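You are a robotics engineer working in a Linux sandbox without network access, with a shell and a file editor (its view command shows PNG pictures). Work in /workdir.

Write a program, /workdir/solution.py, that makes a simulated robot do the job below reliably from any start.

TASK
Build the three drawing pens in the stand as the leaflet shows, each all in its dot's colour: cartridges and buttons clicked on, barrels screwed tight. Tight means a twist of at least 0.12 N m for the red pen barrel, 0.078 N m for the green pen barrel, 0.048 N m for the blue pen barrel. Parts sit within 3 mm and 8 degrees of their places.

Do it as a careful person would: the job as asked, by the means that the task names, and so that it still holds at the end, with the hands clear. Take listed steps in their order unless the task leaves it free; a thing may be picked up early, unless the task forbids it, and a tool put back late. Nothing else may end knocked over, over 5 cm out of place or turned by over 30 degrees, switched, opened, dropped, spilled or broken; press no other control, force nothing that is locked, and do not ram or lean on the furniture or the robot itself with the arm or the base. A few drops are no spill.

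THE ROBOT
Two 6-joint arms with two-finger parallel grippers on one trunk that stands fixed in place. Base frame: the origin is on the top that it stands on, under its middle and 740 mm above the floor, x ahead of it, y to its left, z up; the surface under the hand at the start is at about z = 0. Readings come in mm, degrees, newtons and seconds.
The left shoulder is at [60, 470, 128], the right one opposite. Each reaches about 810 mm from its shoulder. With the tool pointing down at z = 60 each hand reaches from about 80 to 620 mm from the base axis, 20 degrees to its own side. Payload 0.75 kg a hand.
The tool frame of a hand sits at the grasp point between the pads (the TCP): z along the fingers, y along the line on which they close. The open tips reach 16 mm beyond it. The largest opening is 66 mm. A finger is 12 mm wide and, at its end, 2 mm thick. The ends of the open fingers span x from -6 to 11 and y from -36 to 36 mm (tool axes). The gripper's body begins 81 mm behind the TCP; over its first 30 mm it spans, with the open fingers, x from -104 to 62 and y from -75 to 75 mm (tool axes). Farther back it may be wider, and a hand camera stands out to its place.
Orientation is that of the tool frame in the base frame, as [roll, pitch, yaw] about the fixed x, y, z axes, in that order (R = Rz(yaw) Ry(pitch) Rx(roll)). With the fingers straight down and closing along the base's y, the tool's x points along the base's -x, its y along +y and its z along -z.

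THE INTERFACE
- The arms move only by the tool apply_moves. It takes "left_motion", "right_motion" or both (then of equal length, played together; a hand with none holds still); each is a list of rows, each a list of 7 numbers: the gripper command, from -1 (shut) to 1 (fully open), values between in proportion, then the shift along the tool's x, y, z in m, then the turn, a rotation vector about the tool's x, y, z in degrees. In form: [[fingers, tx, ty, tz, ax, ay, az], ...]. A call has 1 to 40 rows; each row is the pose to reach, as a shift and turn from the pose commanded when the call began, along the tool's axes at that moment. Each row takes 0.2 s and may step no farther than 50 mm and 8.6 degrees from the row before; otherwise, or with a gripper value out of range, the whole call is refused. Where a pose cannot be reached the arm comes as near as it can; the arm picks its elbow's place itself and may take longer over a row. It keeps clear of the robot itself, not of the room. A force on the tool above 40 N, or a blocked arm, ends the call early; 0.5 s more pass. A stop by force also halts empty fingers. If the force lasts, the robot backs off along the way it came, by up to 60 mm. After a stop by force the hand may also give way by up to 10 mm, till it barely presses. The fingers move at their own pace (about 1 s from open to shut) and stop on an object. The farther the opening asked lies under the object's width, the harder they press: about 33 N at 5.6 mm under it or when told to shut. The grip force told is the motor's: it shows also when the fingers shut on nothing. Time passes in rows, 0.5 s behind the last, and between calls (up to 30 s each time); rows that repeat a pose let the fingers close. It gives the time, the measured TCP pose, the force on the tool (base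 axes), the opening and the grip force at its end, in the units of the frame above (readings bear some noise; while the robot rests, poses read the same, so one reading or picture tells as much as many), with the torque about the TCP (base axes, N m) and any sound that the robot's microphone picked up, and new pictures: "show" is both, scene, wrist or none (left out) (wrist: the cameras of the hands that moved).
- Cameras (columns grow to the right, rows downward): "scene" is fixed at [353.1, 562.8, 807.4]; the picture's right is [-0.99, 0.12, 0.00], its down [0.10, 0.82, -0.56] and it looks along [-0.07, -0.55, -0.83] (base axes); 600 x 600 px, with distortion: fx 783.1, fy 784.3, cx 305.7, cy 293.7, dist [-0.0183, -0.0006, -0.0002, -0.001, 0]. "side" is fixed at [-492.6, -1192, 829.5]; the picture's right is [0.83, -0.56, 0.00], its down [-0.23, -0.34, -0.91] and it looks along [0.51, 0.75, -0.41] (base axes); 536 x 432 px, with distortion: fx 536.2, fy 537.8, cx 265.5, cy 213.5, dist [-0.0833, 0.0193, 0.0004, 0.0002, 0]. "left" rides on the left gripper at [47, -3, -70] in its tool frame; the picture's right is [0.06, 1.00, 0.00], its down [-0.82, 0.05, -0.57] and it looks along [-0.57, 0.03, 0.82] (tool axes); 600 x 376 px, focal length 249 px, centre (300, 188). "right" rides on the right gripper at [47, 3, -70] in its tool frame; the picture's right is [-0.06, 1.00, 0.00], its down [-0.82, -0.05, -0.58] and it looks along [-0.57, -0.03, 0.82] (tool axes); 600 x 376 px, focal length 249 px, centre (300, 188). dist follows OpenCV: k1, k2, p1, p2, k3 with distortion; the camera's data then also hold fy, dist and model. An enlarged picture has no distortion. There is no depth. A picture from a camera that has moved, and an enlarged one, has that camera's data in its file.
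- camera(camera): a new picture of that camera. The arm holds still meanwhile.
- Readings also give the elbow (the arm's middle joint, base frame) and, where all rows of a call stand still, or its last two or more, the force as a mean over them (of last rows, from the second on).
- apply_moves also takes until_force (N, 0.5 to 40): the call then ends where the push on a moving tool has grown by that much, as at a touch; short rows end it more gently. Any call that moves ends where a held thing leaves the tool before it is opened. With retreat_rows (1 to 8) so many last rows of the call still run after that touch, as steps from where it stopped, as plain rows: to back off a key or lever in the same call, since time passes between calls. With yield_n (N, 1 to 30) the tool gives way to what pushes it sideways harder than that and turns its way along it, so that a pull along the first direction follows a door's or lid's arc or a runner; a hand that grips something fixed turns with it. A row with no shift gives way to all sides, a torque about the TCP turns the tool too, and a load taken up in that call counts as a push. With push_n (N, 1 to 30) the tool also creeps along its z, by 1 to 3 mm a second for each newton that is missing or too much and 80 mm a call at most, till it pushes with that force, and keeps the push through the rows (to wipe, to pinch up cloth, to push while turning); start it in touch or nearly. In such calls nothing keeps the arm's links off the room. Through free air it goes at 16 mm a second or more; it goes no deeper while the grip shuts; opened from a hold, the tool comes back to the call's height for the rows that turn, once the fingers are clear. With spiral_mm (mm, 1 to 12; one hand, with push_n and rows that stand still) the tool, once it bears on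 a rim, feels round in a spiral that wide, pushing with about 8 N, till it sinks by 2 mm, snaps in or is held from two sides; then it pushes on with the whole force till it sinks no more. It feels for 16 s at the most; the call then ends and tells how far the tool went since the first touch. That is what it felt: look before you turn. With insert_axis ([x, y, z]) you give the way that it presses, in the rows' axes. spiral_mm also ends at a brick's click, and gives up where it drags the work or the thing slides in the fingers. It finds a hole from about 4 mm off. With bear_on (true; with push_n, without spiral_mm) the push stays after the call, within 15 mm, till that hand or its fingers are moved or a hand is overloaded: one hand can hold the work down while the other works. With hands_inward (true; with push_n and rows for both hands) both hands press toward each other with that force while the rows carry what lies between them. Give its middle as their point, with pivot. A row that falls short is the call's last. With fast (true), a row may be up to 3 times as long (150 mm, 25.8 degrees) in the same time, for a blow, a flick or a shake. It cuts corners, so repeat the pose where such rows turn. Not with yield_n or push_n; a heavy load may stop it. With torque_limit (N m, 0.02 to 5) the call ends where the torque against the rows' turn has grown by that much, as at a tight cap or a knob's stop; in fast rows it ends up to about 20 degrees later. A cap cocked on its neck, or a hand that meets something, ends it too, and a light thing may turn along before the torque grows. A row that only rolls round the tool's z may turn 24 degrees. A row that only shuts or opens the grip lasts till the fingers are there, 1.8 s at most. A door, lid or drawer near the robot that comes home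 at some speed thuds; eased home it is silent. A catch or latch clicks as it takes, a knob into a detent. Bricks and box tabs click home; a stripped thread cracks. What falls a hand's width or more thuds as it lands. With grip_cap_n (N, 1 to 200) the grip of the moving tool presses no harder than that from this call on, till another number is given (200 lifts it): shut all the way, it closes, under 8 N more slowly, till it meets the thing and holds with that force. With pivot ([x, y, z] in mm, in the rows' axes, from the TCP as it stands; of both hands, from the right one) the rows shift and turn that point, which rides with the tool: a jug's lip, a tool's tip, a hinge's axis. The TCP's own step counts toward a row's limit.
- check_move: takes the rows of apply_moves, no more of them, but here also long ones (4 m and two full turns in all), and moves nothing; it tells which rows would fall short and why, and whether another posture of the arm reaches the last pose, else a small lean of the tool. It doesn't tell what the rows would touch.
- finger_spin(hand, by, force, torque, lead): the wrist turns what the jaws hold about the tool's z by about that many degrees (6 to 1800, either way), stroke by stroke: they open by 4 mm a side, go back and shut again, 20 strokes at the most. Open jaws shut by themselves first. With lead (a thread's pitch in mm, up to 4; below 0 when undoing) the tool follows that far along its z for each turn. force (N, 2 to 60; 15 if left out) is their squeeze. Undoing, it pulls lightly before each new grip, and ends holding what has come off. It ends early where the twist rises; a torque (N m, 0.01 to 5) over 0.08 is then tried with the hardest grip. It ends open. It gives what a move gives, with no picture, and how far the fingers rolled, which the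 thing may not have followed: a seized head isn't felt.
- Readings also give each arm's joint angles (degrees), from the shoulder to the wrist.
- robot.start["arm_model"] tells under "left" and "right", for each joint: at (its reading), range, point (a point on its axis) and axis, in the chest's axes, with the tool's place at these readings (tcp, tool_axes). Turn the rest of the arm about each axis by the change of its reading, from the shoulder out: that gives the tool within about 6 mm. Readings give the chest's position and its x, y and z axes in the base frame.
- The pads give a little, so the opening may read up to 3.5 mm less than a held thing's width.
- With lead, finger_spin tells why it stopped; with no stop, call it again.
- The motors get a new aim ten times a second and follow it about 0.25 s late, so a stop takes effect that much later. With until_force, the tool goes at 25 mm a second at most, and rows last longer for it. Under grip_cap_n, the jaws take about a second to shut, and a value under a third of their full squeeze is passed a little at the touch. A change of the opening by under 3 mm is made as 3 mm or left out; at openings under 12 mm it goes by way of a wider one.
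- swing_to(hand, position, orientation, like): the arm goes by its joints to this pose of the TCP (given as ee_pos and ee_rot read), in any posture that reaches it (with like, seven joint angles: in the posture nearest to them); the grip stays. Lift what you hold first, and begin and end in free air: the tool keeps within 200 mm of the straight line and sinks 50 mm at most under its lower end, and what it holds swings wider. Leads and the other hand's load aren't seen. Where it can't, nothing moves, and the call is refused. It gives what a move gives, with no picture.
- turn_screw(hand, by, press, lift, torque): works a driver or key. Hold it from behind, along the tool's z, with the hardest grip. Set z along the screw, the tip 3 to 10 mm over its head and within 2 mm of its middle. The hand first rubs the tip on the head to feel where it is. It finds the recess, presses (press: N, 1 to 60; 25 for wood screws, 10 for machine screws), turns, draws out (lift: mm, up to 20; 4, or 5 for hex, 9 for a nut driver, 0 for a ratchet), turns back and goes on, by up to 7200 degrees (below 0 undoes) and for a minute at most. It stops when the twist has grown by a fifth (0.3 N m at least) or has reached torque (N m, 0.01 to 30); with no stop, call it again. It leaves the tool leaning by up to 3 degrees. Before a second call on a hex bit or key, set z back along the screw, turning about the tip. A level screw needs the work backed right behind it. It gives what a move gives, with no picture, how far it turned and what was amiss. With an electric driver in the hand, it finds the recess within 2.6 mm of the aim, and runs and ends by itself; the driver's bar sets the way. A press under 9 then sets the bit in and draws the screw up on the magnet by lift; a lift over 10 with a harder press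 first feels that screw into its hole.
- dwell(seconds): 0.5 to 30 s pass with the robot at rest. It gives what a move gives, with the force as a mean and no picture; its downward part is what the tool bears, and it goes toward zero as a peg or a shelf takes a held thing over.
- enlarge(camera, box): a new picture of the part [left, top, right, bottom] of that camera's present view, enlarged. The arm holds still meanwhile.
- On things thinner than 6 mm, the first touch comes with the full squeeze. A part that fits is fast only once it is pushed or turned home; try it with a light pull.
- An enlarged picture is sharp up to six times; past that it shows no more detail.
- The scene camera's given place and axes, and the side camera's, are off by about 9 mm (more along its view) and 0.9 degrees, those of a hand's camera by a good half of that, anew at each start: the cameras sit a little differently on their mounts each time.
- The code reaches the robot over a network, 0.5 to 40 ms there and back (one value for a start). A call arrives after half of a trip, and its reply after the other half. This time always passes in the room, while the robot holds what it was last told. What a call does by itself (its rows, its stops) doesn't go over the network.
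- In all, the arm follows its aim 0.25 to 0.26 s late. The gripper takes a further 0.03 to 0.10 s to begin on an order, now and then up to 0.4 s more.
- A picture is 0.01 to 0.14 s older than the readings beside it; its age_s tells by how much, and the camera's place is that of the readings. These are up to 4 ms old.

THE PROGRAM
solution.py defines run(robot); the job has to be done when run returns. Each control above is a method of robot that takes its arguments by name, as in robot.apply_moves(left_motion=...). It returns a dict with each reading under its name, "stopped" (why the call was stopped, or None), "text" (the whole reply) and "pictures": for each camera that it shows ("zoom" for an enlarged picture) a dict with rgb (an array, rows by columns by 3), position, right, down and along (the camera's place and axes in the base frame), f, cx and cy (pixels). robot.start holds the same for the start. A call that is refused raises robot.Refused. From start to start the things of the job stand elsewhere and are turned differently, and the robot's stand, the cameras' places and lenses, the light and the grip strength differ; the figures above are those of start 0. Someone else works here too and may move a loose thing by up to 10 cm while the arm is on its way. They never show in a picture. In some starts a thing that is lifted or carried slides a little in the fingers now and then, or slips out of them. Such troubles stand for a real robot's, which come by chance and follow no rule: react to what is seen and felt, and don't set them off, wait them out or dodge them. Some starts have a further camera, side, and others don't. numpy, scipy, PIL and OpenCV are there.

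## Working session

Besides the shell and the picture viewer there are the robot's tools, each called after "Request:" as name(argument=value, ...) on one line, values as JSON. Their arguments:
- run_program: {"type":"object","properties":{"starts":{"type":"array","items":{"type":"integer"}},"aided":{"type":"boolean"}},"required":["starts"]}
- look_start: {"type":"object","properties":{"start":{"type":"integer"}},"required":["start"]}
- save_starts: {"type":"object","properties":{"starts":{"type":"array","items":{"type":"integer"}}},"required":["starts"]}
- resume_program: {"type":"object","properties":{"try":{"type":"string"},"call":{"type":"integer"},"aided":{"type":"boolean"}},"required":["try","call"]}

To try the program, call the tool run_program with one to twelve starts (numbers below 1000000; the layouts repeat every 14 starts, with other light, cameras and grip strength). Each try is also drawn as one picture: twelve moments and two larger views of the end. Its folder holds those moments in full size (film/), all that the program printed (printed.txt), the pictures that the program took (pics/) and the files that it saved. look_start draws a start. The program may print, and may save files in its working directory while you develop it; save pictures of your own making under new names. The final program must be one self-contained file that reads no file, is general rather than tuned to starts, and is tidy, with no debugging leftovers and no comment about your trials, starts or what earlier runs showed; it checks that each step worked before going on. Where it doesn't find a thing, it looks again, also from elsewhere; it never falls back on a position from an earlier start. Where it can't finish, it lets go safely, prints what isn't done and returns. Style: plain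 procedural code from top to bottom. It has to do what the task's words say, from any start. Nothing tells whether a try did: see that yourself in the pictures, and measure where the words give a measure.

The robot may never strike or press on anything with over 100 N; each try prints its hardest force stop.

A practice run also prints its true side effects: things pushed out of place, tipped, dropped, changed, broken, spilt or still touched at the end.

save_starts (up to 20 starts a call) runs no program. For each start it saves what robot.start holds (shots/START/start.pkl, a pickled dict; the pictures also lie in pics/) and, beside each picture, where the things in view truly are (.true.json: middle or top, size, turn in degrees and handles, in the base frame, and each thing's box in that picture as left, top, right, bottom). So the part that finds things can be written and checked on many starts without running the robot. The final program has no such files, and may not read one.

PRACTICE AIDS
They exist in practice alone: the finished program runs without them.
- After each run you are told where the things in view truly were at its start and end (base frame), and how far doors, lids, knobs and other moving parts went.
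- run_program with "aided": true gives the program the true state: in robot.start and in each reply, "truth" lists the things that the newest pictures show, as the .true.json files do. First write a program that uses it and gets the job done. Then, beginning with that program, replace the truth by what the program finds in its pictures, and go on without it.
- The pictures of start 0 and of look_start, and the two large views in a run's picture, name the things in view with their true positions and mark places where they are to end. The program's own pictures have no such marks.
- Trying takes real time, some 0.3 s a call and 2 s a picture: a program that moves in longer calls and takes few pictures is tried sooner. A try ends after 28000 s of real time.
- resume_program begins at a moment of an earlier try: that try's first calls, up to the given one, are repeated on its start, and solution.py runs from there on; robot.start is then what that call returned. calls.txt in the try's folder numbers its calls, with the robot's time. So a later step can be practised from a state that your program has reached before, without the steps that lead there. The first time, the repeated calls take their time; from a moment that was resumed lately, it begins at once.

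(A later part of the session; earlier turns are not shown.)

```bash
cd /workdir && awk '$2>1330 && $2<1680' runs/038_start77/calls.txt | awk '{printf "%s:%s:%s  ", $1,$2,substr($4,1,3)} END{print ""}'; ls runs/038_start77/pics | grep png | awk -F_ '$1+0>380' | head -150 | tr '\n' ' '; ls runs/038_start77/film
```

```text
686:1330.9:app  687:1338.2:app  688:1338.9:app  689:1339.1:enl  690:1339.1:enl  691:1339.1:enl  692:1339.2:enl  693:1341.1:app  694:1341.8:app  695:1342.5:app  696:1343.2:app  697:1343.9:app  698:1344.9:app  699:1345.8:app  700:1346.6:app  701:1347.3:app  702:1348.0:app  703:1348.7:app  704:1349.4:app  705:1350.3:app  706:1351.2:app  707:1352.2:app  708:1353.3:app  709:1354.6:app  710:1355.3:app  711:1355.5:enl  712:1355.5:enl  713:1363.3:app  714:1370.3:app  715:1371.0:app  716:1371.0:enl  717:1372.8:app  718:1373.5:app  719:1374.2:app  720:1375.0:app  721:1376.3:app  722:1377.1:app  723:1377.8:app  724:1378.7:app  725:1379.5:app  726:1380.2:app  727:1381.4:app  728:1382.7:app  729:1387.4:app  730:1388.1:app  731:1388.9:app  732:1398.1:app  733:1398.8:app  734:1399.5:app  735:1399.9:enl  736:1400.0:enl  737:1400.0:enl  738:1400.0:enl  739:1401.2:app  740:1401.9:app  741:1402.6:app  742:1403.5:app  743:1404.4:app  744:1405.3:app  745:1406.2:app  746:1407.1:app  747:1408.1:app  748:1409.0:app  749:1409.9:app  750:1418.5:app  751:1420.6:app  752:1421.4:app  753:1422.1:app  754:1428.6:app  755:1429.3:app  756:1429.5:enl  757:1429.5:enl  758:1429.6:enl  759:1429.6:enl  760:1430.9:app  761:1431.6:app  762:1432.3:app  763:1432.5:enl  764:1432.6:enl  765:1432.6:enl  766:1432.6:enl  767:1433.9:app  768:1434.7:app  769:1435.4:app  770:1435.6:enl  771:1435.7:enl  772:1435.7:enl  773:1435.7:enl  774:1436.9:app  775:1437.6:app  776:1446.8:app  777:1447.5:app  778:1447.9:enl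  779:1447.9:enl  780:1448.0:enl  781:1448.0:enl  782:1449.3:app  783:1450.0:app  784:1450.7:app  785:1451.1:enl  786:1451.1:enl  787:1451.2:enl  788:1451.2:enl  789:1452.4:app  790:1453.1:app  791:1453.8:app  792:1454.3:enl  793:1454.3:enl  794:1454.4:enl  795:1454.4:enl  796:1455.7:app  797:1456.4:app  798:1465.7:app  799:1467.4:app  800:1468.1:app  801:1468.4:enl  802:1468.4:enl  803:1468.4:enl  804:1468.4:enl  805:1470.2:app  806:1470.9:app  807:1471.6:app  808:1471.8:enl  809:1471.8:enl  810:1471.8:enl  811:1471.9:enl  812:1473.5:app  813:1474.2:app  814:1475.0:app  815:1475.3:enl  816:1475.3:enl  817:1475.3:enl  818:1475.4:enl  819:1477.2:app  820:1478.2:app  821:1479.1:app  822:1479.8:app  823:1480.7:app  824:1481.4:app  825:1482.1:app  826:1483.0:app  827:1484.0:app  828:1484.7:app  829:1493.7:app  830:1494.8:app  831:1495.6:app  832:1495.9:enl  833:1495.9:enl  834:1495.9:enl  835:1496.0:enl  836:1497.5:app  837:1498.2:app  838:1498.9:app  839:1499.2:enl  840:1499.2:enl  841:1499.3:enl  842:1499.3:enl  843:1501.5:app  844:1502.2:app  845:1502.9:app  846:1503.3:enl  847:1503.3:enl  848:1503.3:enl  849:1503.3:enl  850:1504.8:app  851:1505.7:app  852:1506.8:app  853:1514.6:app  854:1524.9:app  855:1526.2:app  856:1527.1:app  857:1528.0:app  858:1529.1:app  859:1530.5:app  860:1538.8:app  861:1539.5:app  862:1547.0:app  863:1547.7:app  864:1547.7:enl  865:1549.2:app  866:1549.8:app  867:1550.6:app  868:1551.9:app  869:1552.6:app  870:1553.3:app  871:1554.0:app  872:1555.1:app  873:1556.5:app  874:1564.2:app  875:1565.0:app  876:1565.7:app  877:1574.9:app  878:1575.7:app  879:1576.4:app  880:1576.6:enl  881:1576.6:enl  882:1576.6:enl  883:1576.7:enl  884:1577.8:app  885:1578.5:app  886:1579.2:app  887:1579.9:app  888:1580.8:app  889:1581.7:app  890:1582.6:app  891:1584.6:app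  892:1585.9:app  893:1586.6:app  894:1586.8:enl  895:1586.8:enl  896:1596.9:app  897:1599.4:app  898:1600.1:app  899:1606.1:app  900:1606.8:app  901:1606.8:enl  902:1615.4:app  903:1616.1:app  904:1616.2:enl  905:1618.1:app  906:1618.8:app  907:1620.2:app  908:1620.9:app  909:1621.6:app  910:1622.7:app  911:1624.0:app  912:1629.6:app  913:1630.7:app  914:1631.6:app  915:1632.5:app  916:1633.6:app  917:1634.9:app  918:1642.9:app  919:1651.5:app  920:1652.8:app  921:1653.5:app  922:1653.7:enl  923:1656.1:app  924:1656.8:app  925:1657.0:enl  926:1659.6:app  927:1661.0:app  928:1662.1:app  929:1663.4:app  930:1672.0:app  931:1674.2:app  932:1674.9:app  933:1675.8:app  
1000_left.png 1000_right.png 1001_zoom.png 1002_zoom.png 1003_zoom.png 1004_zoom.png 1007_left.png 1007_right.png 1008_zoom.png 1009_zoom.png 1010_zoom.png 1011_zoom.png 1015_left.png 1015_right.png 1016_zoom.png 1017_zoom.png 1018_zoom.png 1019_zoom.png 1022_left.png 1022_right.png 1023_zoom.png 1024_zoom.png 1025_zoom.png 1026_zoom.png 1029_left.png 1029_right.png 1030_zoom.png 1031_zoom.png 1032_zoom.png 1033_zoom.png 1038_left.png 1038_right.png 1039_zoom.png 1040_zoom.png 1041_zoom.png 1042_zoom.png 1045_left.png 1045_right.png 1046_zoom.png 1047_zoom.png 1048_zoom.png 1049_zoom.png 1052_left.png 1052_right.png 1053_zoom.png 1054_zoom.png 1055_zoom.png 1056_zoom.png 1060_left.png 1060_right.png 1061_zoom.png 1062_zoom.png 1063_zoom.png 1064_zoom.png 1067_left.png 1067_right.png 1068_zoom.png 1069_zoom.png 1070_zoom.png 1071_zoom.png 1074_left.png 1074_right.png 1075_zoom.png 1076_zoom.png 1077_zoom.png 1078_zoom.png 1094_left.png 1095_zoom.png 1096_left.png 1098_left.png 1099_zoom.png 1100_zoom.png 1102_left.png 1103_zoom.png 1104_zoom.png 1108_right.png 1109_zoom.png 1110_zoom.png 1112_right.png 1113_zoom.png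 1116_left.png 1117_zoom.png 1118_zoom.png 1121_left.png 1122_zoom.png 1124_left.png 1125_zoom.png 1126_left.png 1127_zoom.png 1129_left.png 1130_zoom.png 1131_left.png 1132_zoom.png 1134_left.png 1135_zoom.png 1136_zoom.png 1137_zoom.png 1138_zoom.png 1140_left.png 1141_zoom.png 1144_right.png 1145_zoom.png 1146_zoom.png 1150_left.png 1151_zoom.png 1152_zoom.png 1154_left.png 1155_zoom.png 1156_zoom.png 1160_right.png 1164_left.png 1168_right.png 1169_zoom.png 1173_left.png 1176_left.png 1177_zoom.png 1178_zoom.png 1180_left.png 1181_zoom.png 1182_zoom.png 1184_left.png 1185_zoom.png 1186_zoom.png 1188_left.png 1192_right.png 1198_left.png 1199_zoom.png 1200_zoom.png 1203_left.png 1204_zoom.png 1205_zoom.png 1207_left.png 1210_right.png 1211_zoom.png 1213_right.png 1214_zoom.png 1215_zoom.png 1218_left.png 1220_left.png 1221_zoom.png 1222_zoom.png 1223_zoom.png 1225_left.png 1228_right.png 1232_left.png 1233_zoom.png 1234_zoom.png 1236_left.png 1238_left.png 1239_zoom.png 00_0s.png
01_63s.png
02_124s.png
03_224s.png
04_351s.png
05_563s.png
06_775s.png
07_1082s.png
08_1345s.png
09_1660s.png
10_1952s.png
11_2377s.png
```

```bash
cd /workdir && cat src/g_run.py && cat src/a_base.py
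```

```text
# ---------------------------------------------------------------- the job

def clear_hand(arm):
    """After a setback: takes the hand up and away, and puts down what it still holds."""
    arm.mishaps.append(arm.q.copy())
    send(arm, [arm.q], rest=1)
    if arm.held is not None and arm.opening < arm.held[0].shape.radius:
        lose(arm.held[0], load_pose(arm))
        arm.held = None
    if arm.held is None and arm.grip < STROKE_OPENING - 10:
        set_grip(arm, max(arm.opening + 8, 18))
    if tool_pose(arm)[2, 3] < 190:
        rise(arm, min(70, 200 - tool_pose(arm)[2, 3]))
    if arm.held is not None:
        part, in_tool = arm.held
        park(other_arm(arm))
        boxes = obstacles()
        spots = [Record(pose=raised(spot.pose, height), merit=spot.merit - 2 * height)
                 for height, spot in itertools.product((0, 4, 10), free_spots(part, boxes))]
        put = way_to_put_down(arm, part.shape, inv(in_tool), spots, boxes)
        if put is None:
            raise Setback(f"there is no place to put the {part.name} down")
        put_down(arm, put.pose)


def attempt(step, *arguments):
    """Tries a step, and tells whether it worked; if not, the hands are made ready for another try."""
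    try:
        step(*arguments)
        return True
    except Exception as trouble:
        print(trouble)
    if step is not clear_hand:
        for arm in sorted(job.arms, key=lambda arm: arm.held is not None):
            attempt(clear_hand, arm) or attempt(clear_hand, arm)
    return False


def get_ready():
    for arm in job.arms[::-1]:
        follow(arm, [np.r_[arm.q[0], PARK[1:]], PARK])
    find_stand()
    for arm in job.arms:
        learn_arm(arm)
        park(arm)


def finish(part):
    for arm in job.arms:
        if arm.held is not None:
            clear_hand(arm)
    if not part.seated:
        build_in(part)
    if part.shape is BARREL:
        screw_tight(part)
    part.done = True


def run(robot):
    job.robot, job.stand, job.clicks = robot, np.eye(4), 0
    job.parts = {(colour, shape.kind): Record(colour=colour, shape=shape, name=f"{colour} {shape.kind}", pose=None,
                                              view=None, last_seen=None, shifted=False, begun=False, seated=False,
                                              done=False)
                 for shape in SHAPES for colour in COLOURS}
    job.arms = [make_arm(side) for side in ("left", "right")]
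    if attempt(get_ready) or attempt(get_ready):
        attempt(search)
        for shape, _, colour in itertools.product(SHAPES, range(5), COLOURS):
            part = job.parts[colour, shape.kind]
            if not part.done and (shape is NIB or part_below(part).done):
                attempt(finish, part)
    for arm in job.arms:
        attempt(park, arm)
    undone = [part.name for part in job.parts.values() if not part.done]
    print("Not built in: " + ", ".join(undone) if undone else "All three pens are built.")
"""Builds three drawing pens in their stand: nib units, cartridges, barrels, end buttons.

Lengths are in mm and angles in degrees. Poses are 4 x 4 matrices in the stand's frame, whose origin
lies on the table under the stand's middle, with the row of sockets along y. A part's own z runs
from its lower end to its upper end as it is built in.
"""
import itertools
from types import SimpleNamespace as Record

import cv2
import numpy as np
from numpy.linalg import inv, norm
from scipy.optimize import least_squares
from scipy.spatial.transform import Rotation

COLOURS = ("red", "green", "blue")
TIGHT = {"red": 0.12, "green": 0.078, "blue": 0.048}  # N m

# The stand and the board that it is set into.
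STAND_TOP, BOARD_TOP, BOARD_BACK = 48.0, 12.0, 155.0
ROWS, SOCKET_X, DOT_X = (60.0, 0.0, -60.0), 8.0, -18.0
RACK_HOLES = [(50, side * y, 16.0) for side in (1, -1) for y in (170, 225, 280)]
FIXTURES = (  # middle x, middle y, half depth, half width, top
    (0, 0, 40, 95, STAND_TOP),
    (50, 225, 15, 75, 30.0), (-50, 225, 15, 75, 38.0), (50, -225, 15, 75, 34.0),
    *((x, y, 12, 12, 20.0) for x in (-35, 35) for y in (-90, 90)),
    *((-50, y, 4, 4, 16.0) for y in (-170, -225, -280)),
    (0, 0, BOARD_BACK, 340, BOARD_TOP),
    (0, 0, 2000, 2000, 0.0))

# The arms.
JOINT_LOW = np.array([-100, -60, 21, -150, 13, -166])
JOINT_HIGH = np.array([100, 66, 165, 150, 121, 166])
STIFFNESS = np.array([57, 290, 300, 57, 125, 10.4])  # N m for each radian that a joint trails its aim
PARK = np.array([0.0, -15, 95, 0, 95, 0])
FULL_OPENING = 66.0
FINGER_TIP = np.array([8.4, 0.0, 16.0])
PAD_X = 3.2

job = Record()


class Setback(Exception):
    """A step did not work out; it may be tried again."""


# ---------------------------------------------------------------- poses

def frame(shift=(0, 0, 0), turn=(0, 0, 0)):
    pose = np.eye(4)
    pose[:3, :3] = cv2.Rodrigues(np.radians(np.asarray(turn, float)))[0]
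    pose[:3, 3] = shift
    return pose


def nudge(six):
    return frame(six[:3], six[3:])


def six_of(pose):
    return np.r_[pose[:3, 3], Rotation.from_matrix(pose[:3, :3]).as_rotvec(degrees=True)]


def spin(angle):
    return frame(turn=(0, 0, angle))


def pitch(angle):
    return frame(turn=(0, angle, 0))


def raised(pose, height):
    return frame((0, 0, height)) @ pose


def carry(pose, points):
    return np.asarray(points, float) @ pose[:3, :3].T + pose[:3, 3]


def unit(vectors):
    return vectors / (norm(vectors, axis=-1, keepdims=True) + 1e-12)


def angle_between(a, b):
    return np.degrees(np.arccos(np.clip(unit(a) @ unit(b), -1, 1)))


def bearing(vector):
    return np.degrees(np.arctan2(vector[1], vector[0]))


# ---------------------------------------------------------------- kinematics

def make_arm(side):
    """The arm's measures from the robot's own model, with the left arm's joints unmirrored."""
    start = job.robot.start
    model = start["arm_model"][side]
    points = np.array(model["point"])
    upper = points[3] - points[1]
    forward = np.cross(model["axis"][1], (0, 0, 1))
    mirror = np.sign(model["axis"][0][2])
    arm = Record(side=side, shoulder=points[1] + start["chest position"], upper=norm(upper),
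                 fore=norm(points[5] - points[3]), hand=norm(model["tcp"] - points[5]),
                 bend=np.degrees(np.arctan2(upper @ forward, upper[2])) - model["at"][1],
                 sign=np.array([mirror, 1, 1, mirror, 1, mirror]),
                 errors=np.zeros(18), base=np.eye(4), sightings=[], tips=None, mishaps=[],
                 grip=FULL_OPENING, held=None)
    read_arm(arm, start)
    arm.aim = arm.q.copy()
    arm.given_mount = inv(motor_pose(arm, arm.q)) @ given_pose(start["pictures"][side])
    arm.mount = arm.given_mount
    return arm


def given_pose(picture):
    pose = frame(picture["position"])
    axes = np.c_[picture["right"], picture["down"], picture["along"]]
    pose[:3, :3] = Rotation.from_matrix(axes).as_matrix()
    return pose


def links(arm, q):
    """Elbow, wrist and tool pose in the robot's base frame."""
    swing = frame(arm.shoulder, (0, 0, q[0]))
    lean, slope = np.radians(q[1] + arm.bend), np.radians(q[1] + q[2])
    elbow = arm.upper * np.array([np.sin(lean), 0, np.cos(lean)])
    wrist = elbow + arm.fore * np.array([np.sin(slope), 0, np.cos(slope)])
    tool = swing @ frame(wrist, (0, q[1] + q[2], 0)) @ spin(q[3]) @ pitch(q[4])
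    return carry(swing, elbow), carry(swing, wrist), tool @ frame((0, 0, arm.hand), (0, 0, q[5]))


def motor_pose(arm, q):
    return links(arm, q)[2]


def motor_joints(arm, pose):
    wrist = pose[:3, 3] - arm.hand * pose[:3, 2] - arm.shoulder
    span = norm(wrist)
    cosine = (span ** 2 - arm.upper ** 2 - arm.fore ** 2) / (2 * arm.upper * arm.fore)
    fold = np.arccos(np.clip(cosine, -1, 1))
    lean = np.arctan2(norm(wrist[:2]), wrist[2]) - np.arctan2(arm.fore * np.sin(fold),
                                                              arm.upper + arm.fore * np.cos(fold))
    q = [bearing(wrist), np.degrees(lean) - arm.bend, np.degrees(fold) + arm.bend]
    rest = (spin(q[0]) @ pitch(q[1] + q[2]))[:3, :3].T @ pose[:3, :3]
    return np.array(q + [bearing(rest[:2, 2]), np.degrees(np.arccos(np.clip(rest[2, 2], -1, 1))),
                         bearing((-rest[2, 0], rest[2, 1]))])


def tool_pose(arm, q=None):
    """Where the tool truly is at these joint readings."""
    return arm.base @ motor_pose(arm, (arm.q if q is None else q) + arm.errors[:6])


def load_pose(arm):
    return tool_pose(arm) @ arm.held[1]


def rates(arm, point):
    """How far a point that rides with the tool moves for a degree of each joint."""
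    here = carry(tool_pose(arm), point)
    return np.array([carry(tool_pose(arm, arm.q + 0.01 * step), point) - here for step in np.eye(6)]).T / 0.01


def is_off(arm, goal, shift, turn):
    off = six_of(inv(tool_pose(arm)) @ goal)
    return norm(off[:3]) > shift or norm(off[3:]) > turn


def allowed(arm, q, margin=0.0):
    """Whether the joints are within their ranges and the hand keeps clear of the arm's own foot."""
    if not np.all((q > JOINT_LOW + margin) & (q < JOINT_HIGH - margin)):
        return False
    hand = carry(motor_pose(arm, q), BODY_BALLS[:, :3])
    apart = norm(hand[:, :2] - arm.shoulder[:2], axis=1) + np.maximum(hand[:, 2] - 150, 0)
    return (apart - BODY_BALLS[:, 3]).min() > 120 + 3 * margin


def joints_for(arm, pose, margin=0.0):
    """The joint readings that truly bring the tool to the pose, or None if it is out of reach."""
    q = motor_joints(arm, inv(arm.base) @ pose) - arm.errors[:6]
    return q if allowed(arm, q, margin) else None


def read_arm(arm, reply):
    pose = frame(reply[arm.side + "_ee_pos"])
    pose[:3, :3] = Rotation.from_euler("xyz", reply[arm.side + "_ee_rot"], degrees=True).as_matrix()
    q = np.delete(reply[arm.side + "_joint angles"], 2) * arm.sign
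    finer = motor_joints(arm, pose)
    arm.q = finer if np.abs(finer - q).max() < 1.0 else q
    arm.opening = reply[arm.side + "_opening"]
    arm.twist = reply[arm.side + "_moment"][2]


def take_readings(reply):
    job.clicks += any("snap" in line or "click" in line for line in reply["text"].splitlines() if "heard" in line)
    for arm in job.arms:
        read_arm(arm, reply)


def other_arm(arm):
    return job.arms[1] if arm is job.arms[0] else job.arms[0]


# ---------------------------------------------------------------- clearance

def hand_balls():
    """Balls (x, y, z, radius) that cover one shut finger, and those that cover the rest of the hand."""
    finger = []
    for z, radius in ((15.2, 1.2), (12, 2), (8, 2.5), (3, 3), (-3, 3.8), (-11, 5), (-20, 6.5), (-32, 8.5), (-46, 11)):
        edge = 5.2 + 0.39 * (16 - z) - radius
        finger += [(PAD_X + x, radius, z, radius) for x in np.linspace(-edge, edge, 4)]
    finger += [(PAD_X + x, 12, -63, 12) for x in (-11, 11)]
    body = [(x, y, -87, 13) for x in (-26, -7, 13) for y in np.linspace(-63, 63, 9)]
    body += [(35, 0, -85, 8), (50, 0, -82, 12), (-50, 0, -117, 16), (-14, 0, -115, 34)]
    body += [(x, y, z, 20) for x, z in ((-88, -104), (-76, -116)) for y in (-10, 10)]
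    body += [(0, 0, z, 40) for z in (-145, -175, -205)]
    return np.array(finger, float), np.array(body, float)


FINGER_BALLS, BODY_BALLS = hand_balls()


def arm_balls(arm, q, opening, load=None):
    """Balls over the fingers, the hand, the forearm and the load (a part and its pose in the tool)."""
    elbow, wrist, tool = links(arm, q + arm.errors[:6])
    finger = FINGER_BALLS + (0, opening / 2, 0, 0)
    balls = [finger, finger * (1, -1, 1, 1), BODY_BALLS]
    if load is not None:
        shape, in_tool = load[0].shape, load[1]
        heights = np.linspace(shape.low + 3, shape.high - 3, 8)
        balls.append(np.c_[carry(in_tool, np.outer(heights, (0, 0, 1))), np.full(8, shape.radius)])
    balls = np.vstack(balls)
    forearm = carry(arm.base, np.linspace(elbow, wrist, 7)[:-1])
    return np.vstack([np.c_[carry(arm.base @ tool, balls[:, :3]), balls[:, 3]], np.c_[forearm, np.full(6, 36)]])


def leaflet_box():
    return frame((BOARD_BACK + 3, 0, 0), (0, 26, 0)) @ frame((50, 0, 155)), (50, 265, 155)


def boxes_round(shape, pose):
    return [(pose @ frame((0, 0, (low + high) / 2)), (radius, radius, (high - low) / 2))
            for low, high, radius in shape.bounds]


def stack(boxes):
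    return np.array([inv(pose) for pose, _ in boxes]), np.array([half for _, half in boxes], float)


def obstacles(without=(), above=-1.0):
    """Boxes round the fixtures, the leaflet, the robot's trunk and every part that is not held."""
    boxes = [(frame((x, y, top - 100)), (dx, dy, 100)) for x, y, dx, dy, top in FIXTURES if top > above]
    boxes += [leaflet_box(), (inv(job.stand) @ frame((-60, 0, 400)), (100, 40, 400))]
    for part in job.parts.values():
        if part.pose is not None and not any(part is other for other in without):
            boxes += boxes_round(part.shape, part.pose)
    return stack(boxes)


def gaps(balls, boxes):
    """Each ball's distance from the nearest box."""
    into, half = boxes
    local = balls[:, :3] @ into[:, :3, :3].transpose(0, 2, 1) + into[:, None, :3, 3]
    outside = np.maximum(np.abs(local) - half[:, None], 0)
    return np.sqrt((outside ** 2).sum(2).min(0)) - balls[:, 3]


def gap_between(balls, others):
    balls, others = balls[::2], others[::2]
    apart = norm(balls[:, None, :3] - others[None, :, :3], axis=2)
    return (apart - balls[:, 3:] - others[:, 3]).min()


def floor_at(point):
    return max(top for x, y, dx, dy, top in FIXTURES if abs(point[0] - x) <= dx and abs(point[1] - y) <= dy)


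# ---------------------------------------------------------------- motion

def slack(q):
    """How far each joint's aim has to lead before friction lets the joint follow."""
    return np.array([0.08, np.clip(0.58 + 0.01 * q[1], 0.5, 1.1), 0.5, 0.2, 0.3, 0.2])


def row(arm, step):
    return [2 * arm.grip / FULL_OPENING - 1, *(step[:3] / 1000).tolist(), *step[3:].tolist()]


def send(arm, aims, rest=0, **options):
    """Plays joint aims as rows of the tool, and keeps track of the aim that was last given."""
    aims = list(aims) + [aims[-1]] * rest
    reply = None
    for first in range(0, len(aims), 40):
        chunk = aims[first:first + 40]
        origin = inv(motor_pose(arm, arm.aim))
        steps = [six_of(origin @ motor_pose(arm, aim)) for aim in chunk]
        reply = job.robot.apply_moves(**{arm.side + "_motion": [row(arm, step) for step in steps]}, **options)
        take_readings(reply)
        arm.aim = arm.q.copy() if reply["stopped"] else chunk[-1].copy()
        if reply["stopped"]:
            break
    return reply


def check_hold(arm):
    if arm.held is not None and arm.opening < arm.held[0].shape.radius:
        raise Setback(f"the {arm.held[0].name} left the fingers")


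def in_steps(arm, start, goal, stride, turn=7.0):
    """Joint values from start to goal, so close that the tool steps no farther than stride."""
    samples = [motor_pose(arm, q) for q in np.linspace(start, goal, 7)]
    steps = np.array([six_of(inv(a) @ b) for a, b in zip(samples, samples[1:])])
    count = 6 * max(norm(steps[:, :3], axis=1).max() / stride, norm(steps[:, 3:], axis=1).max() / turn,
                    np.abs(goal - start).max() / 60)
    return list(np.linspace(start, goal, int(count) + 2)[1:])


def follow(arm, path, stride=35.0, rest=0, touching=False, **options):
    """Takes the joints through the path, each aim leading by the joint's slack."""
    aims, here, aim = [], arm.q, arm.aim
    for q in path:
        lead = np.where(np.abs(q - here) > 0.04, np.sign(q - here) * slack(q), aim - here)
        taken_up = here + lead
        if norm(six_of(inv(motor_pose(arm, aim)) @ motor_pose(arm, taken_up))[:3]) > 45 - stride:
            aims += in_steps(arm, aim, taken_up, 35)
        aims += in_steps(arm, taken_up, q + lead, stride, 6.0)
        here, aim = q, q + lead
    reply = send(arm, aims, rest, **options)
    if not touching:
        arm.aim = arm.q + np.clip(arm.aim - arm.q, -1.2 * slack(arm.q) - 0.1, 1.2 * slack(arm.q) + 0.1)
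    check_hold(arm)
    if reply["stopped"] and not touching:
        raise Setback(f"the {arm.side} arm was stopped: {reply['stopped']}")
    return reply


def line_to(arm, goal, start=None, spacing=12.0):
    """Joint values along a straight line of the tool, or None where it is out of reach."""
    start = tool_pose(arm) if start is None else start
    whole = six_of(inv(start) @ goal)
    count = int(max(norm(whole[:3]) / spacing, norm(whole[3:]) / 5)) + 1
    path = [joints_for(arm, start @ nudge(whole * (i + 1) / count), -3.0) for i in range(count)]
    return None if any(q is None for q in path) else path


def slide(arm, goal, stride=12.0, **options):
    path = line_to(arm, goal)
    if path is None:
        raise Setback(f"the {arm.side} arm cannot follow a straight line there")
    return follow(arm, path, stride, **options)


def settle(arm, goal, point=(0, 0, 10), within=0.9, height=1.0, tries=7):
    """Corrects the tool's pose until a point that rides with it is where the goal puts it, ever less strictly."""
    for leeway in 1 + 0.15 * np.arange(tries):
        now = tool_pose(arm)
        miss = (carry(goal, point) - carry(now, point)) / leeway
        if norm(miss[:2]) < within and abs(miss[2]) < height and norm(six_of(inv(now) @ goal)[3:]) < leeway:
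            return True
        slide(arm, goal)
    return False


def bows():
    """Offsets of the joints by which a way may bulge: arches first, then ever wider swerves."""
    arches = np.outer((0, 5, 10, 16, 24, 34), (0, -1, 0, 0, 0, 0))
    swerves = np.random.default_rng(0).normal(size=(900, 6)) * (18, 16, 18, 40, 25, 50)
    swerves[:, 1] = -np.abs(swerves[:, 1])
    return np.vstack([arches, swerves * np.linspace(0.3, 1.3, len(swerves))[:, None]])


def free_way(arm, goal, margin):
    """Joint values that lead to the goal and keep the margin from all things, or None."""
    boxes, other = obstacles(), other_arm(arm)
    fellow = arm_balls(other, other.q, other.opening, other.held)

    def room(q):
        balls = arm_balls(arm, q, max(arm.grip, arm.opening), arm.held)
        return min(gaps(balls, boxes).min(), gap_between(balls, fellow) - 15)

    def reached(q):
        return allowed(arm, q, -3.0) or (np.abs(q - arm.q).max() < 25 and not allowed(arm, arm.q, -3.0))

    first, last = room(arm.q), room(goal)
    for bow in bows():
        extent = (np.abs(goal - arm.q) + 2 * np.abs(bow)) * (3, 3, 3, 1, 1, 0.6)
        shares = np.linspace(0, 1, int(extent.max() / 6) + 3)[1:, None]
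        path = arm.q + (goal - arm.q) * np.sin(np.pi * shares / 2) ** 2 + bow * np.sin(np.pi * shares)
        needed = np.minimum(margin, np.minimum(first + 120 * shares, last + 120 * (1 - shares)) - 3).ravel()
        scattered = np.argsort(np.arange(1, len(path)) * 0.618 % 1)
        if all(reached(path[i]) and room(path[i]) > needed[i] for i in scattered):
            return path
    return None


def travel(arm, goal, margin=20.0):
    """Goes to joint values through free air."""
    if goal is None:
        raise Setback(f"the {arm.side} arm does not reach there")
    path = free_way(arm, goal, margin)
    path = free_way(arm, goal, margin / 3) if path is None else path
    if path is None:
        raise Setback(f"the {arm.side} arm has no free way")
    follow(arm, path, 30.0)
    if np.abs(arm.q - goal).max() > 1.5:
        follow(arm, [goal])
    if np.abs(arm.q - goal).max() > 4:
        raise Setback(f"the {arm.side} arm fell short")


def set_grip(arm, opening):
    arm.grip = opening
    return send(arm, [arm.aim], rest=1)


def park(arm):
    if np.abs(arm.q - PARK).max() > 5:
        travel(arm, PARK)
```

```bash
cd /workdir && cat > sheet.py <<'E'
import sys,glob,os
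from PIL import Image, ImageDraw
d,lo,hi,out=sys.argv[1],int(sys.argv[2]),int(sys.argv[3]),sys.argv[4]
pat=sys.argv[5] if len(sys.argv)>5 else 'zoom'
fs=sorted([f for f in glob.glob(d+'/pics/*.png') if lo<=int(os.path.basename(f).split('_')[0])<=hi and any(p in f for p in pat.split(','))],key=lambda f:int(os.path.basename(f).split('_')[0]))
W,H,C=300,230,4
im=Image.new('RGB',(W*C,H*((len(fs)+C-1)//C)))
for i,f in enumerate(fs):
    a=Image.open(f); a.thumbnail((W,H)); im.paste(a,(W*(i%C),H*(i//C))); ImageDraw.Draw(im).text((W*(i%C)+3,H*(i//C)+3),os.path.basename(f),fill=(255,255,0))
im.save(out); print(len(fs))
E
python3 sheet.py runs/038_start77 714 767 tmp_s1.png
```

```text
9
```

View /workdir/tmp_s1.png

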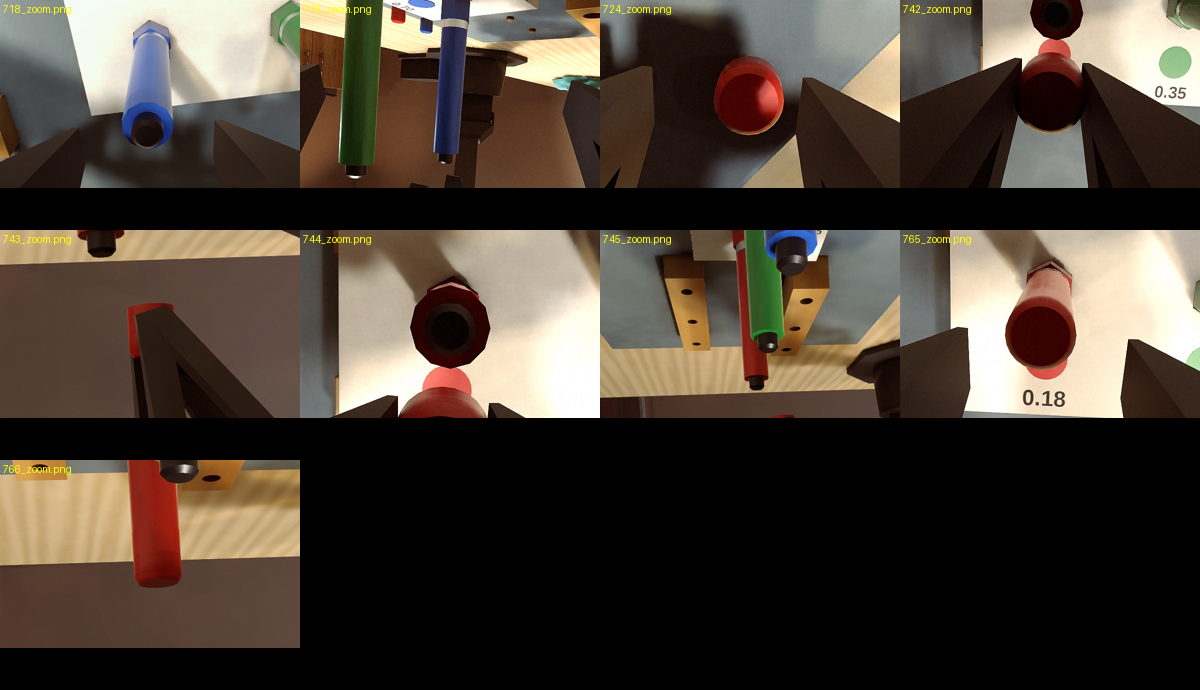

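```bash
cd /workdir && python3 sheet.py runs/038_start77 767 840 tmp_s1.png
```

```text
22
```

View /workdir/tmp_s1.png

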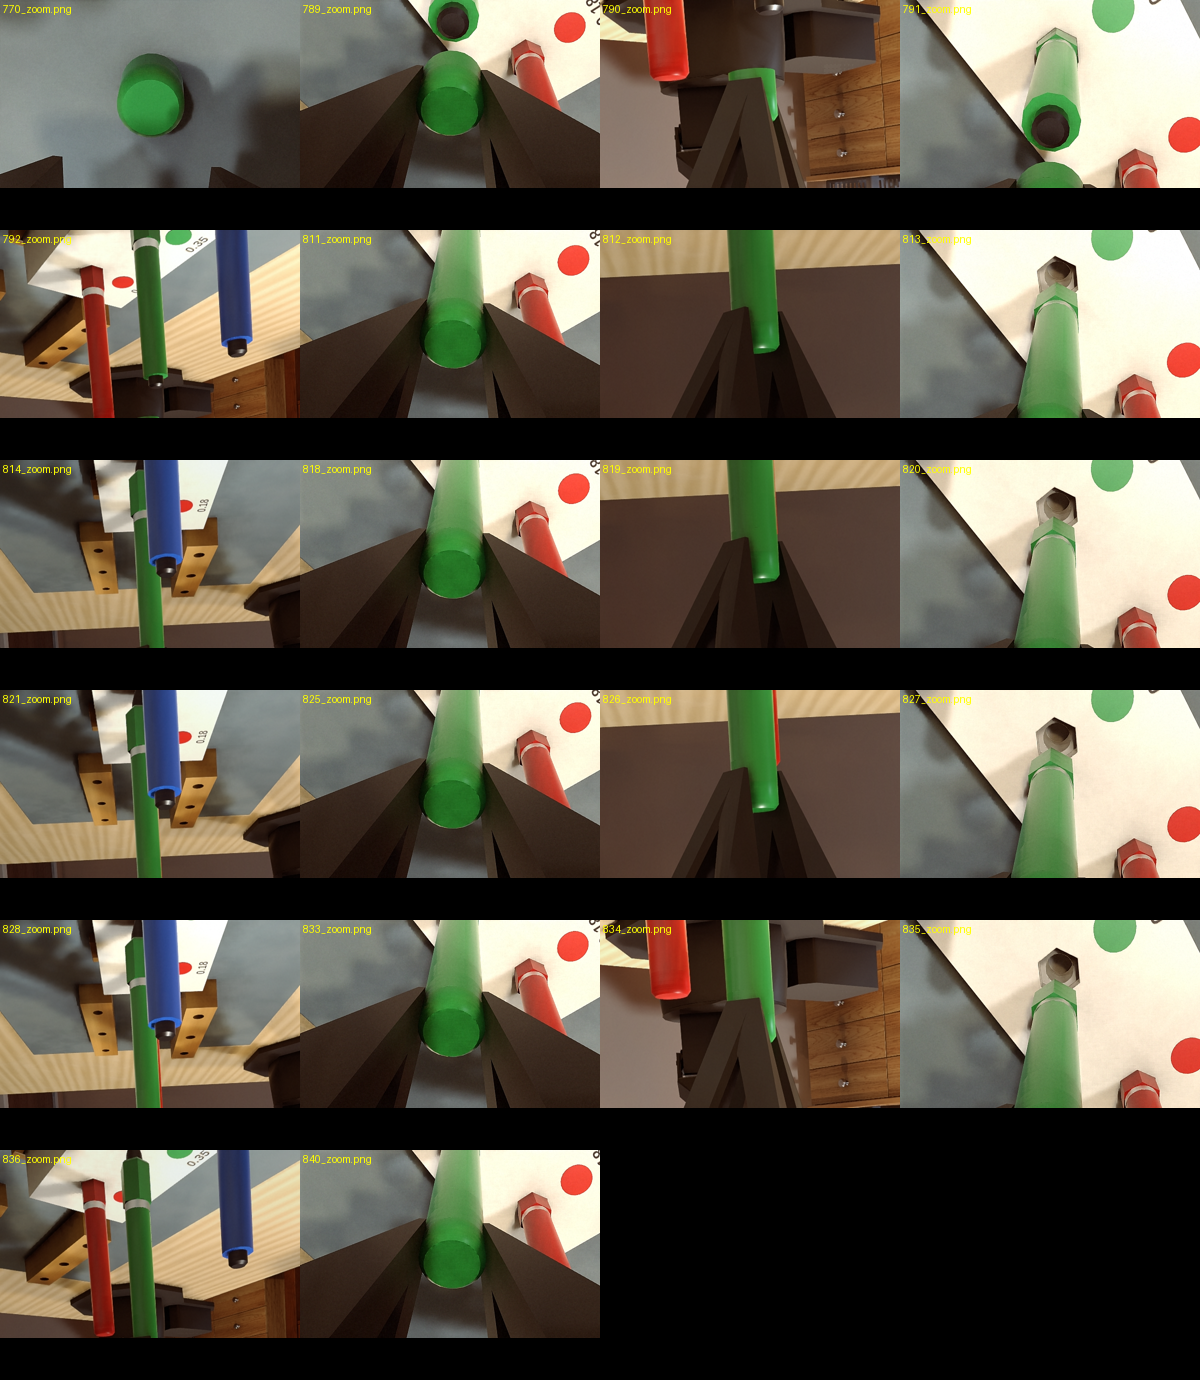

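```bash
cd /workdir && cat pecks.py; python3 pecks.py 037 | grep -o "[0-9]*[rgb] [^|]*NOCLICK[^|]*"; cat exp/hooks.py | head -120; grep -n "BUTTON = \|CARTRIDGE = \|NIB = \|BARREL = " -A4 src/c_parts.py
```

```text
import sys,glob,re
run=int(sys.argv[1]); out={}
for f in sorted(glob.glob(f'runs/{run:03d}_start*/log.txt'),key=lambda f:int(re.search(r'start(\d+)',f)[1])):
    s=re.search(r'start(\d+)',f)[1]; cur=None
    for l in open(f):
        m=re.search(r'BEGIN (\w+) (\w+)',l)
        if m: cur=[s+m[1][0]]; out.setdefault(m[2],[]).append(cur)
        m=re.search(r'plan \w+ .*?(left|right) build .* tilt (\d+)',l)
        if m: cur[1:2]=[m[1][0].upper()+m[2]]
        m=re.search(r'peck (\w+) n (\d+) \[(.*?)\]',l)
        if m: cur.append(('+' if m[1]=='IN' else '!' if int(m[2])>17 else '')+m[3].split()[2])
        if 'press False' in l and ('cartridge' in out and cur in out['cartridge'] or 'button' in out and cur in out['button']): cur.append('NOCLICK')
for k,v in out.items(): print(k,' | '.join(' '.join(c) for c in v if len(c)>2))
57r R30 +1.7 NOCLICK 4.7 +1.9 NOCLICK +3.4 


# ======== development hooks
import pickle as _pk, time as _tm, traceback as _tb, os as _os
np.set_printoptions(precision=2,suppress=True,linewidth=200)
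def _log(*a):
    with open('log.txt','a') as f: print(*a,file=f)
def dbg(*a): _log('[%d t%.0f]'%(job.robot.n,job.robot.t),*a)
class _Rec:
    def __init__(s,robot): s._r=robot; s.start=robot.start; s.Refused=robot.Refused; s.n=0; s.last=robot.start; s.t=0; s.truth={}
    def __getattr__(s,name):
        def f(**k):
            s.n+=1
            try: r=getattr(s._r,name)(**k)
            except s.Refused as e: _log('   [%d REFUSED]'%s.n,e,''.join(_tb.format_stack(limit=6))); raise
            s.t=r.get('time_s',s.t)
            if r.get('pictures') and 'truth' in r: s.truth={t['name']:t for t in r['truth']}
            if 'time_s' in r:
                s.last=r
                with open('moves.txt','a') as fh:
                    for side in('left','right'):
                        if side+'_motion' in k: print(s.n,'%.0f'%s.t,side,len(k[side+'_motion']),'/'.join(x.name for x in _tb.extract_stack()[-7:-1] if x.name not in('g','f','send')),r[side+'_ee_pos'],r[side+'_joint angles'],r[side+'_force'],r[side+'_opening'],file=fh)
            extra=[l[:150] for l in r['text'].split('\n') if not l.startswith(('left_','right_','chest','time_s','stops so far','left joints','right joints','stopped in')) and name!='enlarge']
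            if extra or r['stopped']: _log('   [%d t%.0f %s]'%(s.n,s.t,name),(r['stopped'] or '')[:110],extra)
            return r
        return f
def slim(view): return view and Record(**{**view.__dict__,'layers':{},'rgb':cv2.imencode('.png',view.rgb)[1]})
def save_state(tag):
    for p in job.parts.values():
        if p.view is not None: p.view.layers={}
    _pk.dump({k:v for k,v in job.__dict__.items() if k!='robot'},open('state_%s.pkl'%tag,'wb'))
def load_state(robot,path):
    job.__dict__.update(_pk.load(open(path,'rb'))); job.robot=_Rec(robot)
    for p in job.parts.values(): p.shape=[s for s in SHAPES if s.kind==p.shape.kind][0]
def keep(tag,**k):
    _pk.dump(dict(k,parts={n:Record(**{**p.__dict__,'shape':p.shape.kind,'view':None}) for n,p in job.parts.items()},order=job.order,
                  loads=[(a.held and ((a.held[0].colour,a.held[0].shape.kind),a.held[1]),tool_pose(a),a.opening) for a in job.arms],truth=job.robot.truth),open('k%04d_%s.pkl'%(job.robot.n,tag),'wb'))
def brief(fit):
    if not hasattr(fit,'part'): return 'nothing'
    P=fit.pose; return '%s o %s mid %s ax %s head %.0f sc %.0f sh %s shift %s%s'%(fit.part.name,np.round(P[:3,3],1),np.round(middle_of(fit.part.shape,P),1),np.round(P[:2,2]*57.3,1),bearing(P[:3,2]),fit.score,fit.shares,np.round(fit.shifts.ravel(),1),'' if fit.whole else ' cut')
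def _key(p): return (p.colour,p.shape.kind)
def _wrap(name,after=None,before=None):
    f=globals()[name]
    def g(*a,**k):
        if before: before(*a,**k)
        t=_tm.process_time()
        try: r=f(*a,**k)
        except Setback as e:
            if not hasattr(e,'told'): e.told=1; dbg('SETBACK in',name,e)
            raise
        except Exception as e:
            if not hasattr(e,'told'): e.told=1; dbg('EXCEPTION in',name,_tb.format_exc())
            raise
        if after: after(r,_tm.process_time()-t,*a,**k)
        return r
    globals()[name]=g
def _rest(r,t,views,guesses):
    keep('rest%d'%len(views),views=[slim(v) for v in views],guesses=[(_key(p),g) for p,g in guesses],out=hasattr(r,'part') and (_key(r.part),r.pose)); dbg('  rest',brief(r))
def _pen(r,t,part,views,guess,play):
    keep('pen',views=[slim(v) for v in views],part=_key(part),guess=guess,play=play,out=hasattr(r,'part') and (_key(r.part),r.pose)); dbg('  pen',brief(r),[v.doubt for v in views])
def _hand(r,t,arm,views):
    keep('hand',views=[slim(v) for v in views],arm=job.arms.index(arm),out=hasattr(r,'part') and (_key(r.part),r.pose))
    dbg('  hand',brief(r),hasattr(r,'pose') and np.round(six_of(inv(tool_pose(arm)@arm.held[1])@r.pose),1),'open',arm.opening)
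_wrap('fit_resting',_rest); _wrap('fit_in_pen',_pen); _wrap('fit_in_hand',_hand)
_wrap('plan_move',lambda p,t,part: dbg('plan',part.name,p.arm.side,p.kind,'merit %.1f'%p.merit,'tilt %.0f'%angle_between(-p.grip[:3,2],np.array([0,0,1.])),'q',np.round(joints_for(p.arm,p.place@p.grip,-9)),'cpu %.1f'%t))
_wrap('pick_up',lambda r,t,part,p: dbg('picked',p.arm.opening))
_wrap('drag',lambda r,t,part,p: dbg('dragged by',(p.place-p.take)[:3,3]))
_wrap('put_down',lambda r,t,arm,place: dbg('put down',place[:3,3]))
_wrap('post_watcher',lambda r,t,arm,pts,posts: dbg('  post',posts[-1],'dist %.0f'%norm(carry(tool_pose(other_arm(arm)),other_arm(arm).mount[:3,3])-np.mean(pts,axis=0)),'cpu %.1f'%t))
def _rel(arm,place): P=tool_pose(arm)@arm.held[1]; return np.round(P[:3,3]-place[:3,3],1),np.round(P[:2,2]*57.3,1)
_n0=[0]
_wrap('peck',lambda r,t,arm,place: dbg('  peck','IN' if r else 'rim','n',job.robot.n-_n0[0],*_rel(arm,place)),lambda *a:_n0.__setitem__(0,job.robot.n))
_wrap('press_home',lambda r,t,arm,place: dbg('  press',r,'n',job.robot.n-_n0[0],*_rel(arm,place)),lambda *a:_n0.__setitem__(0,job.robot.n))
_wrap('inspect',lambda r,t,arm,part: dbg('  inspect %.1f'%r))
_wrap('grip_barrel',lambda r,t,arm,part: dbg('  grip',arm.side,arm.opening,tool_pose(arm)[:3,3]))
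_wrap('roll_by',lambda r,t,arm,angle,step,**o: step<10 and dbg('    roll %.0f q6 %.1f lag %.2f Mz %.2f open %.1f'%(angle,arm.q[5],arm.aim[5]-arm.q[5],arm.twist,arm.opening),tool_pose(arm)[:3,3]))
_wrap('tighten',lambda r,t,arm,w: dbg('  tighten %.3f wanted %.3f'%(r,w)))
_wrap('learn_arm',lambda r,t,arm: dbg(arm.side,len(arm.sightings),arm.errors))
_wrap('search',lambda r,t: dbg('searched, missing',[p.name for p in missing()]))
_wrap('finish',lambda r,t,part: dbg('DONE',part.name),lambda part:(save_state('%04d'%job.robot.n),dbg('BEGIN',part.name)))
_wrap('clear_hand',None,lambda arm: dbg('clear hand',arm.side))
_wrap('get_ready'); _wrap('park')
_run=run
def run(robot): _run(_Rec(robot))
def carry_on():
    for shape, _, colour in itertools.product(SHAPES, range(5), COLOURS):
        part = job.parts[colour, shape.kind]
        if not part.done and (shape is NIB or part_below(part).done):
            attempt(finish, part)
    for arm in job.arms: attempt(park, arm)
    print([part.name for part in job.parts.values() if not part.done])
_wrap('settle',lambda r,t,arm,goal,*a,**k: (not r or job.robot.n-_n0[0]>5) and dbg('  settle',r,job.robot.n-_n0[0],np.round(tool_pose(arm)[:3,3]-goal[:3,3],1),np.round(six_of(inv(goal)@tool_pose(arm))[3:],1)),lambda *a,**k:_n0.__setitem__(0,job.robot.n))
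_wrap('handy_turn',lambda r,t,arm,place: dbg('  handy',np.round(six_of(inv(place)@r))))
17:NIB = Record(kind="nib unit", low=-20.0, high=35.0, middle=11.0, radius=8.7, rest=7.5,
18-             seat=39.0, lead_in=29.0, entry=9.0, sink=1.4, push=9, clicks=False, proud=1.5,
19-             tilts=(45, 50), heights=(16.5,), spare_heights=(11.0, 6.0, 16.0),
20-             bounds=((-20, 0, 4.5), (0, 22, 8.2), (22, 35, 4.5)),
21-             pieces=(piece("colour", (0, 7.3), (1.5, 8.66), (22, 8.66), corners=6),
--
24:CARTRIDGE = Record(kind="cartridge", low=0.0, high=48.0, middle=28.0, radius=4.5, rest=4.5,
25-                   seat=67.0, lead_in=7.0, entry=7.0, sink=1.0, push=21, clicks=True, proud=1.5,
26-                   tilts=ANY_TILT, heights=(34.0,), spare_heights=(24.0, 34.0, 14.0),
27-                   bounds=((0, 48, 4.5),),
28-                   pieces=(piece("colour", (8, 4.4), (46, 4.4), (48, 2.8)), piece("pale", (0, 4.4), (8, 4.4))))
29:BARREL = Record(kind="barrel", low=0.0, high=78.0, middle=38.0, radius=7.0, rest=7.0,
30-                seat=61.0, lead_in=54.0, entry=54.0, sink=2.5, push=6, clicks=False, proud=7.5,
31-                tilts=ANY_TILT, heights=(56.0,), spare_heights=(39.0, 25.0, 53.0),
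32-                bounds=((0, 78, 7.0),),
33-                pieces=(piece("colour", (4, 7.0), (72, 7.0)), piece("pale", (0, 7.0), (4, 7.0)),
--
35:BUTTON = Record(kind="button", low=0.0, high=15.0, middle=7.5, radius=7.0, rest=7.0,
36-                seat=133.0, lead_in=6.0, entry=6.0, sink=2.0, push=15, clicks=True, proud=1.5,
37-                tilts=ANY_TILT, heights=(9.5, 12.0), spare_heights=(7.5, 11.0),
38-                bounds=((0, 15, 7.0),),
39-                pieces=(piece("colour", (0, 7.1), (13.5, 7.1), (15, 5.9)), piece("black", (-0.1, 4.5))))
```

```bash
cd /workdir && grep -n "button" runs/037_start57/log.txt | cut -c1-170 | head -40; grep -h -i "heard" runs/03[4-7]_start*/log.txt | sed 's/^\[[0-9]* t[0-9]*\] *//' | cut -c1-120 | sort | uniq -c | sort -rn | head -20
```

```text
5:[65 t238]   rest green button o [ 71.1 -73.8  12. ] mid [ 71.1 -73.8  19.5] ax [-0. -0.] head -129 sc 73 sh [0.96] shift [ 0. -0.]
9:[72 t255]   rest red button o [  92.  -282.3   12.1] mid [  92.  -282.3   19.6] ax [0.1 0.2] head 65 sc 57 sh [0.93] shift [0. 0.]
11:[74 t255]   rest blue button o [ -89.6 -151.5   12. ] mid [ -89.6 -151.5   19.5] ax [-0.1 -0. ] head -161 sc 68 sh [0.96] shift [-0. -0.]
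247:[749 t1457] BEGIN red button
248:[749 t1457] plan red button right build merit -1.0 tilt 30 q [  71.   34.   60.  -12.   58. -157.] cpu 0.6
249:[753 t1471]   rest red button o [  92.5 -283.3   12.4] mid [  92.5 -283.3   19.9] ax [0.1 0.4] head 70 sc 112 sh [0.94 0.92] shift [-0.  -0.   0.1  1.3]
253:[772 t1499]   hand red button o [ 18.2  71.8 146.9] mid [ 18.3  72.  154.4] ax [0.5 1.3] head 69 sc 59 sh [0.89 0.92] shift [ 0.  0. -0.  0.] cut [ 0.2  0.3  1.8 -0.1
258:[792 t1528]   hand red button o [ 16.6  72.1 153.3] mid [ 17.6  73.3 160.7] ax [7.5 9. ] head 50 sc 49 sh [0.86 0.89] shift [ 0. -0. -0. -0.] cut [  1.4  -0.1   0.1  
261:[799 t1532]   hand red button o [ 10.3  64.1 154.3] mid [ 10.3  64.1 161.8] ax [-0.1 -0. ] head -164 sc 35 sh [0.82 0.72] shift [ 0.  0. -0.  0.] cut [ 0.2  0.   0.4 
267:[835 t1574]   hand red button o [ 18.   73.5 155.6] mid [ 18.   73.4 163.1] ax [-0.  -0.3] head -98 sc 47 sh [0.86 0.86] shift [0. 0. 0. 0.] cut [ 0.2 -0.   0.6  0.  
271:[847 t1585]   pen red button o [  8.1  60.4 133.2] mid [  8.   60.3 140.7] ax [-0.9 -1. ] head -134 sc 65 sh [0.93 0.74] shift [-0.  -0.   0.2  0.1] [0.3, 1.0]
273:[847 t1585] DONE red button
274:[847 t1585] BEGIN green button
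275:[847 t1585] plan green button right build merit -0.7 tilt 15 q [  67.   33.   58.   -7.   76. -153.] cpu 0.8
276:[852 t1605]   rest green button o [ 71.6 -74.4  11.8] mid [ 71.6 -74.4  19.3] ax [-0.3  0.2] head 143 sc 134 sh [0.95 0.96] shift [-0.   0.   0.2 -0.6]
280:[870 t1635]   hand green button o [ -7.1 -10.7 155.6] mid [ -7.  -10.6 163.1] ax [0.5 0.5] head 44 sc 46 sh [0.76 0.88] shift [-0.  0.  0.  0.] cut [-0.8  0.5  1.8 -0
285:[893 t1654]   pen green button o [  8.2   0.4 130.9] mid [  8.2   0.4 138.4] ax [-0.2  0.4] head 116 sc 45 sh [0.71 0.8 ] shift [-0.  -0.  -0.2 -0. ] [0.3, 1.0]
287:[893 t1654] DONE green button
288:[893 t1654] BEGIN blue button
289:[893 t1654] plan blue button right build merit -0.1 tilt 0 q [62. 33. 56. -0. 91. 60.] cpu 0.9
290:[898 t1672]   rest blue button o [ -89.1 -152.1   12.3] mid [ -89.1 -152.1   19.8] ax [-0.1  0. ] head 168 sc 131 sh [0.92 0.96] shift [-0.   0.   0.1  0.4]
294:[917 t1700]   hand blue button o [ 18.2 -59.4 151.4] mid [ 18.4 -59.4 158.9] ax [0.9 0.1] head 6 sc 57 sh [0.82 0.93] shift [ 0.  -0.   0.1  0. ] cut [ 0.7 -0.4 -0.5 
298:[927 t1708]   pen blue button o [  7.4 -60.1 133.6] mid [  7.5 -60.1 141.1] ax [0.6 0.4] head 32 sc 48 sh [0.68 0.78] shift [ 0.   0.  -0.1 -0. ] [0.3, 1.0]
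300:[927 t1708] DONE blue button
      1    [921 t1704 apply_moves]  ['heard: snap']
      1    [896 t1632 apply_moves]  ['heard: snap']
      1    [887 t1650 apply_moves]  ['heard: snap']
      1    [885 t1637 apply_moves]  ['heard: snap']
      1    [865 t1681 apply_moves]  ['heard: snap']
      1    [853 t1625 apply_moves]  ['heard: snap']
      1    [848 t1580 apply_moves]  ['heard: snap']
      1    [847 t1581 apply_moves]  ['heard: snap']
      1    [846 t1607 apply_moves]  ['heard: snap']
      1    [841 t1580 apply_moves]  ['heard: snap']
      1    [840 t1560 apply_moves]  ['heard: snap']
      1    [838 t1552 apply_moves]  ['heard: snap']
      1    [832 t1511 apply_moves]  ['heard: snap']
      1    [825 t1614 apply_moves]  ['heard: snap']
      1    [822 t1555 apply_moves]  ['heard: snap']
      1    [813 t1536 apply_moves]  ['heard: snap']
      1    [811 t1624 apply_moves]  ['heard: snap']
      1    [808 t1553 apply_moves]  ['heard: snap']
      1    [807 t1501 apply_moves]  ['heard: snap']
      1    [806 t1568 apply_moves]  ['heard: snap']
```

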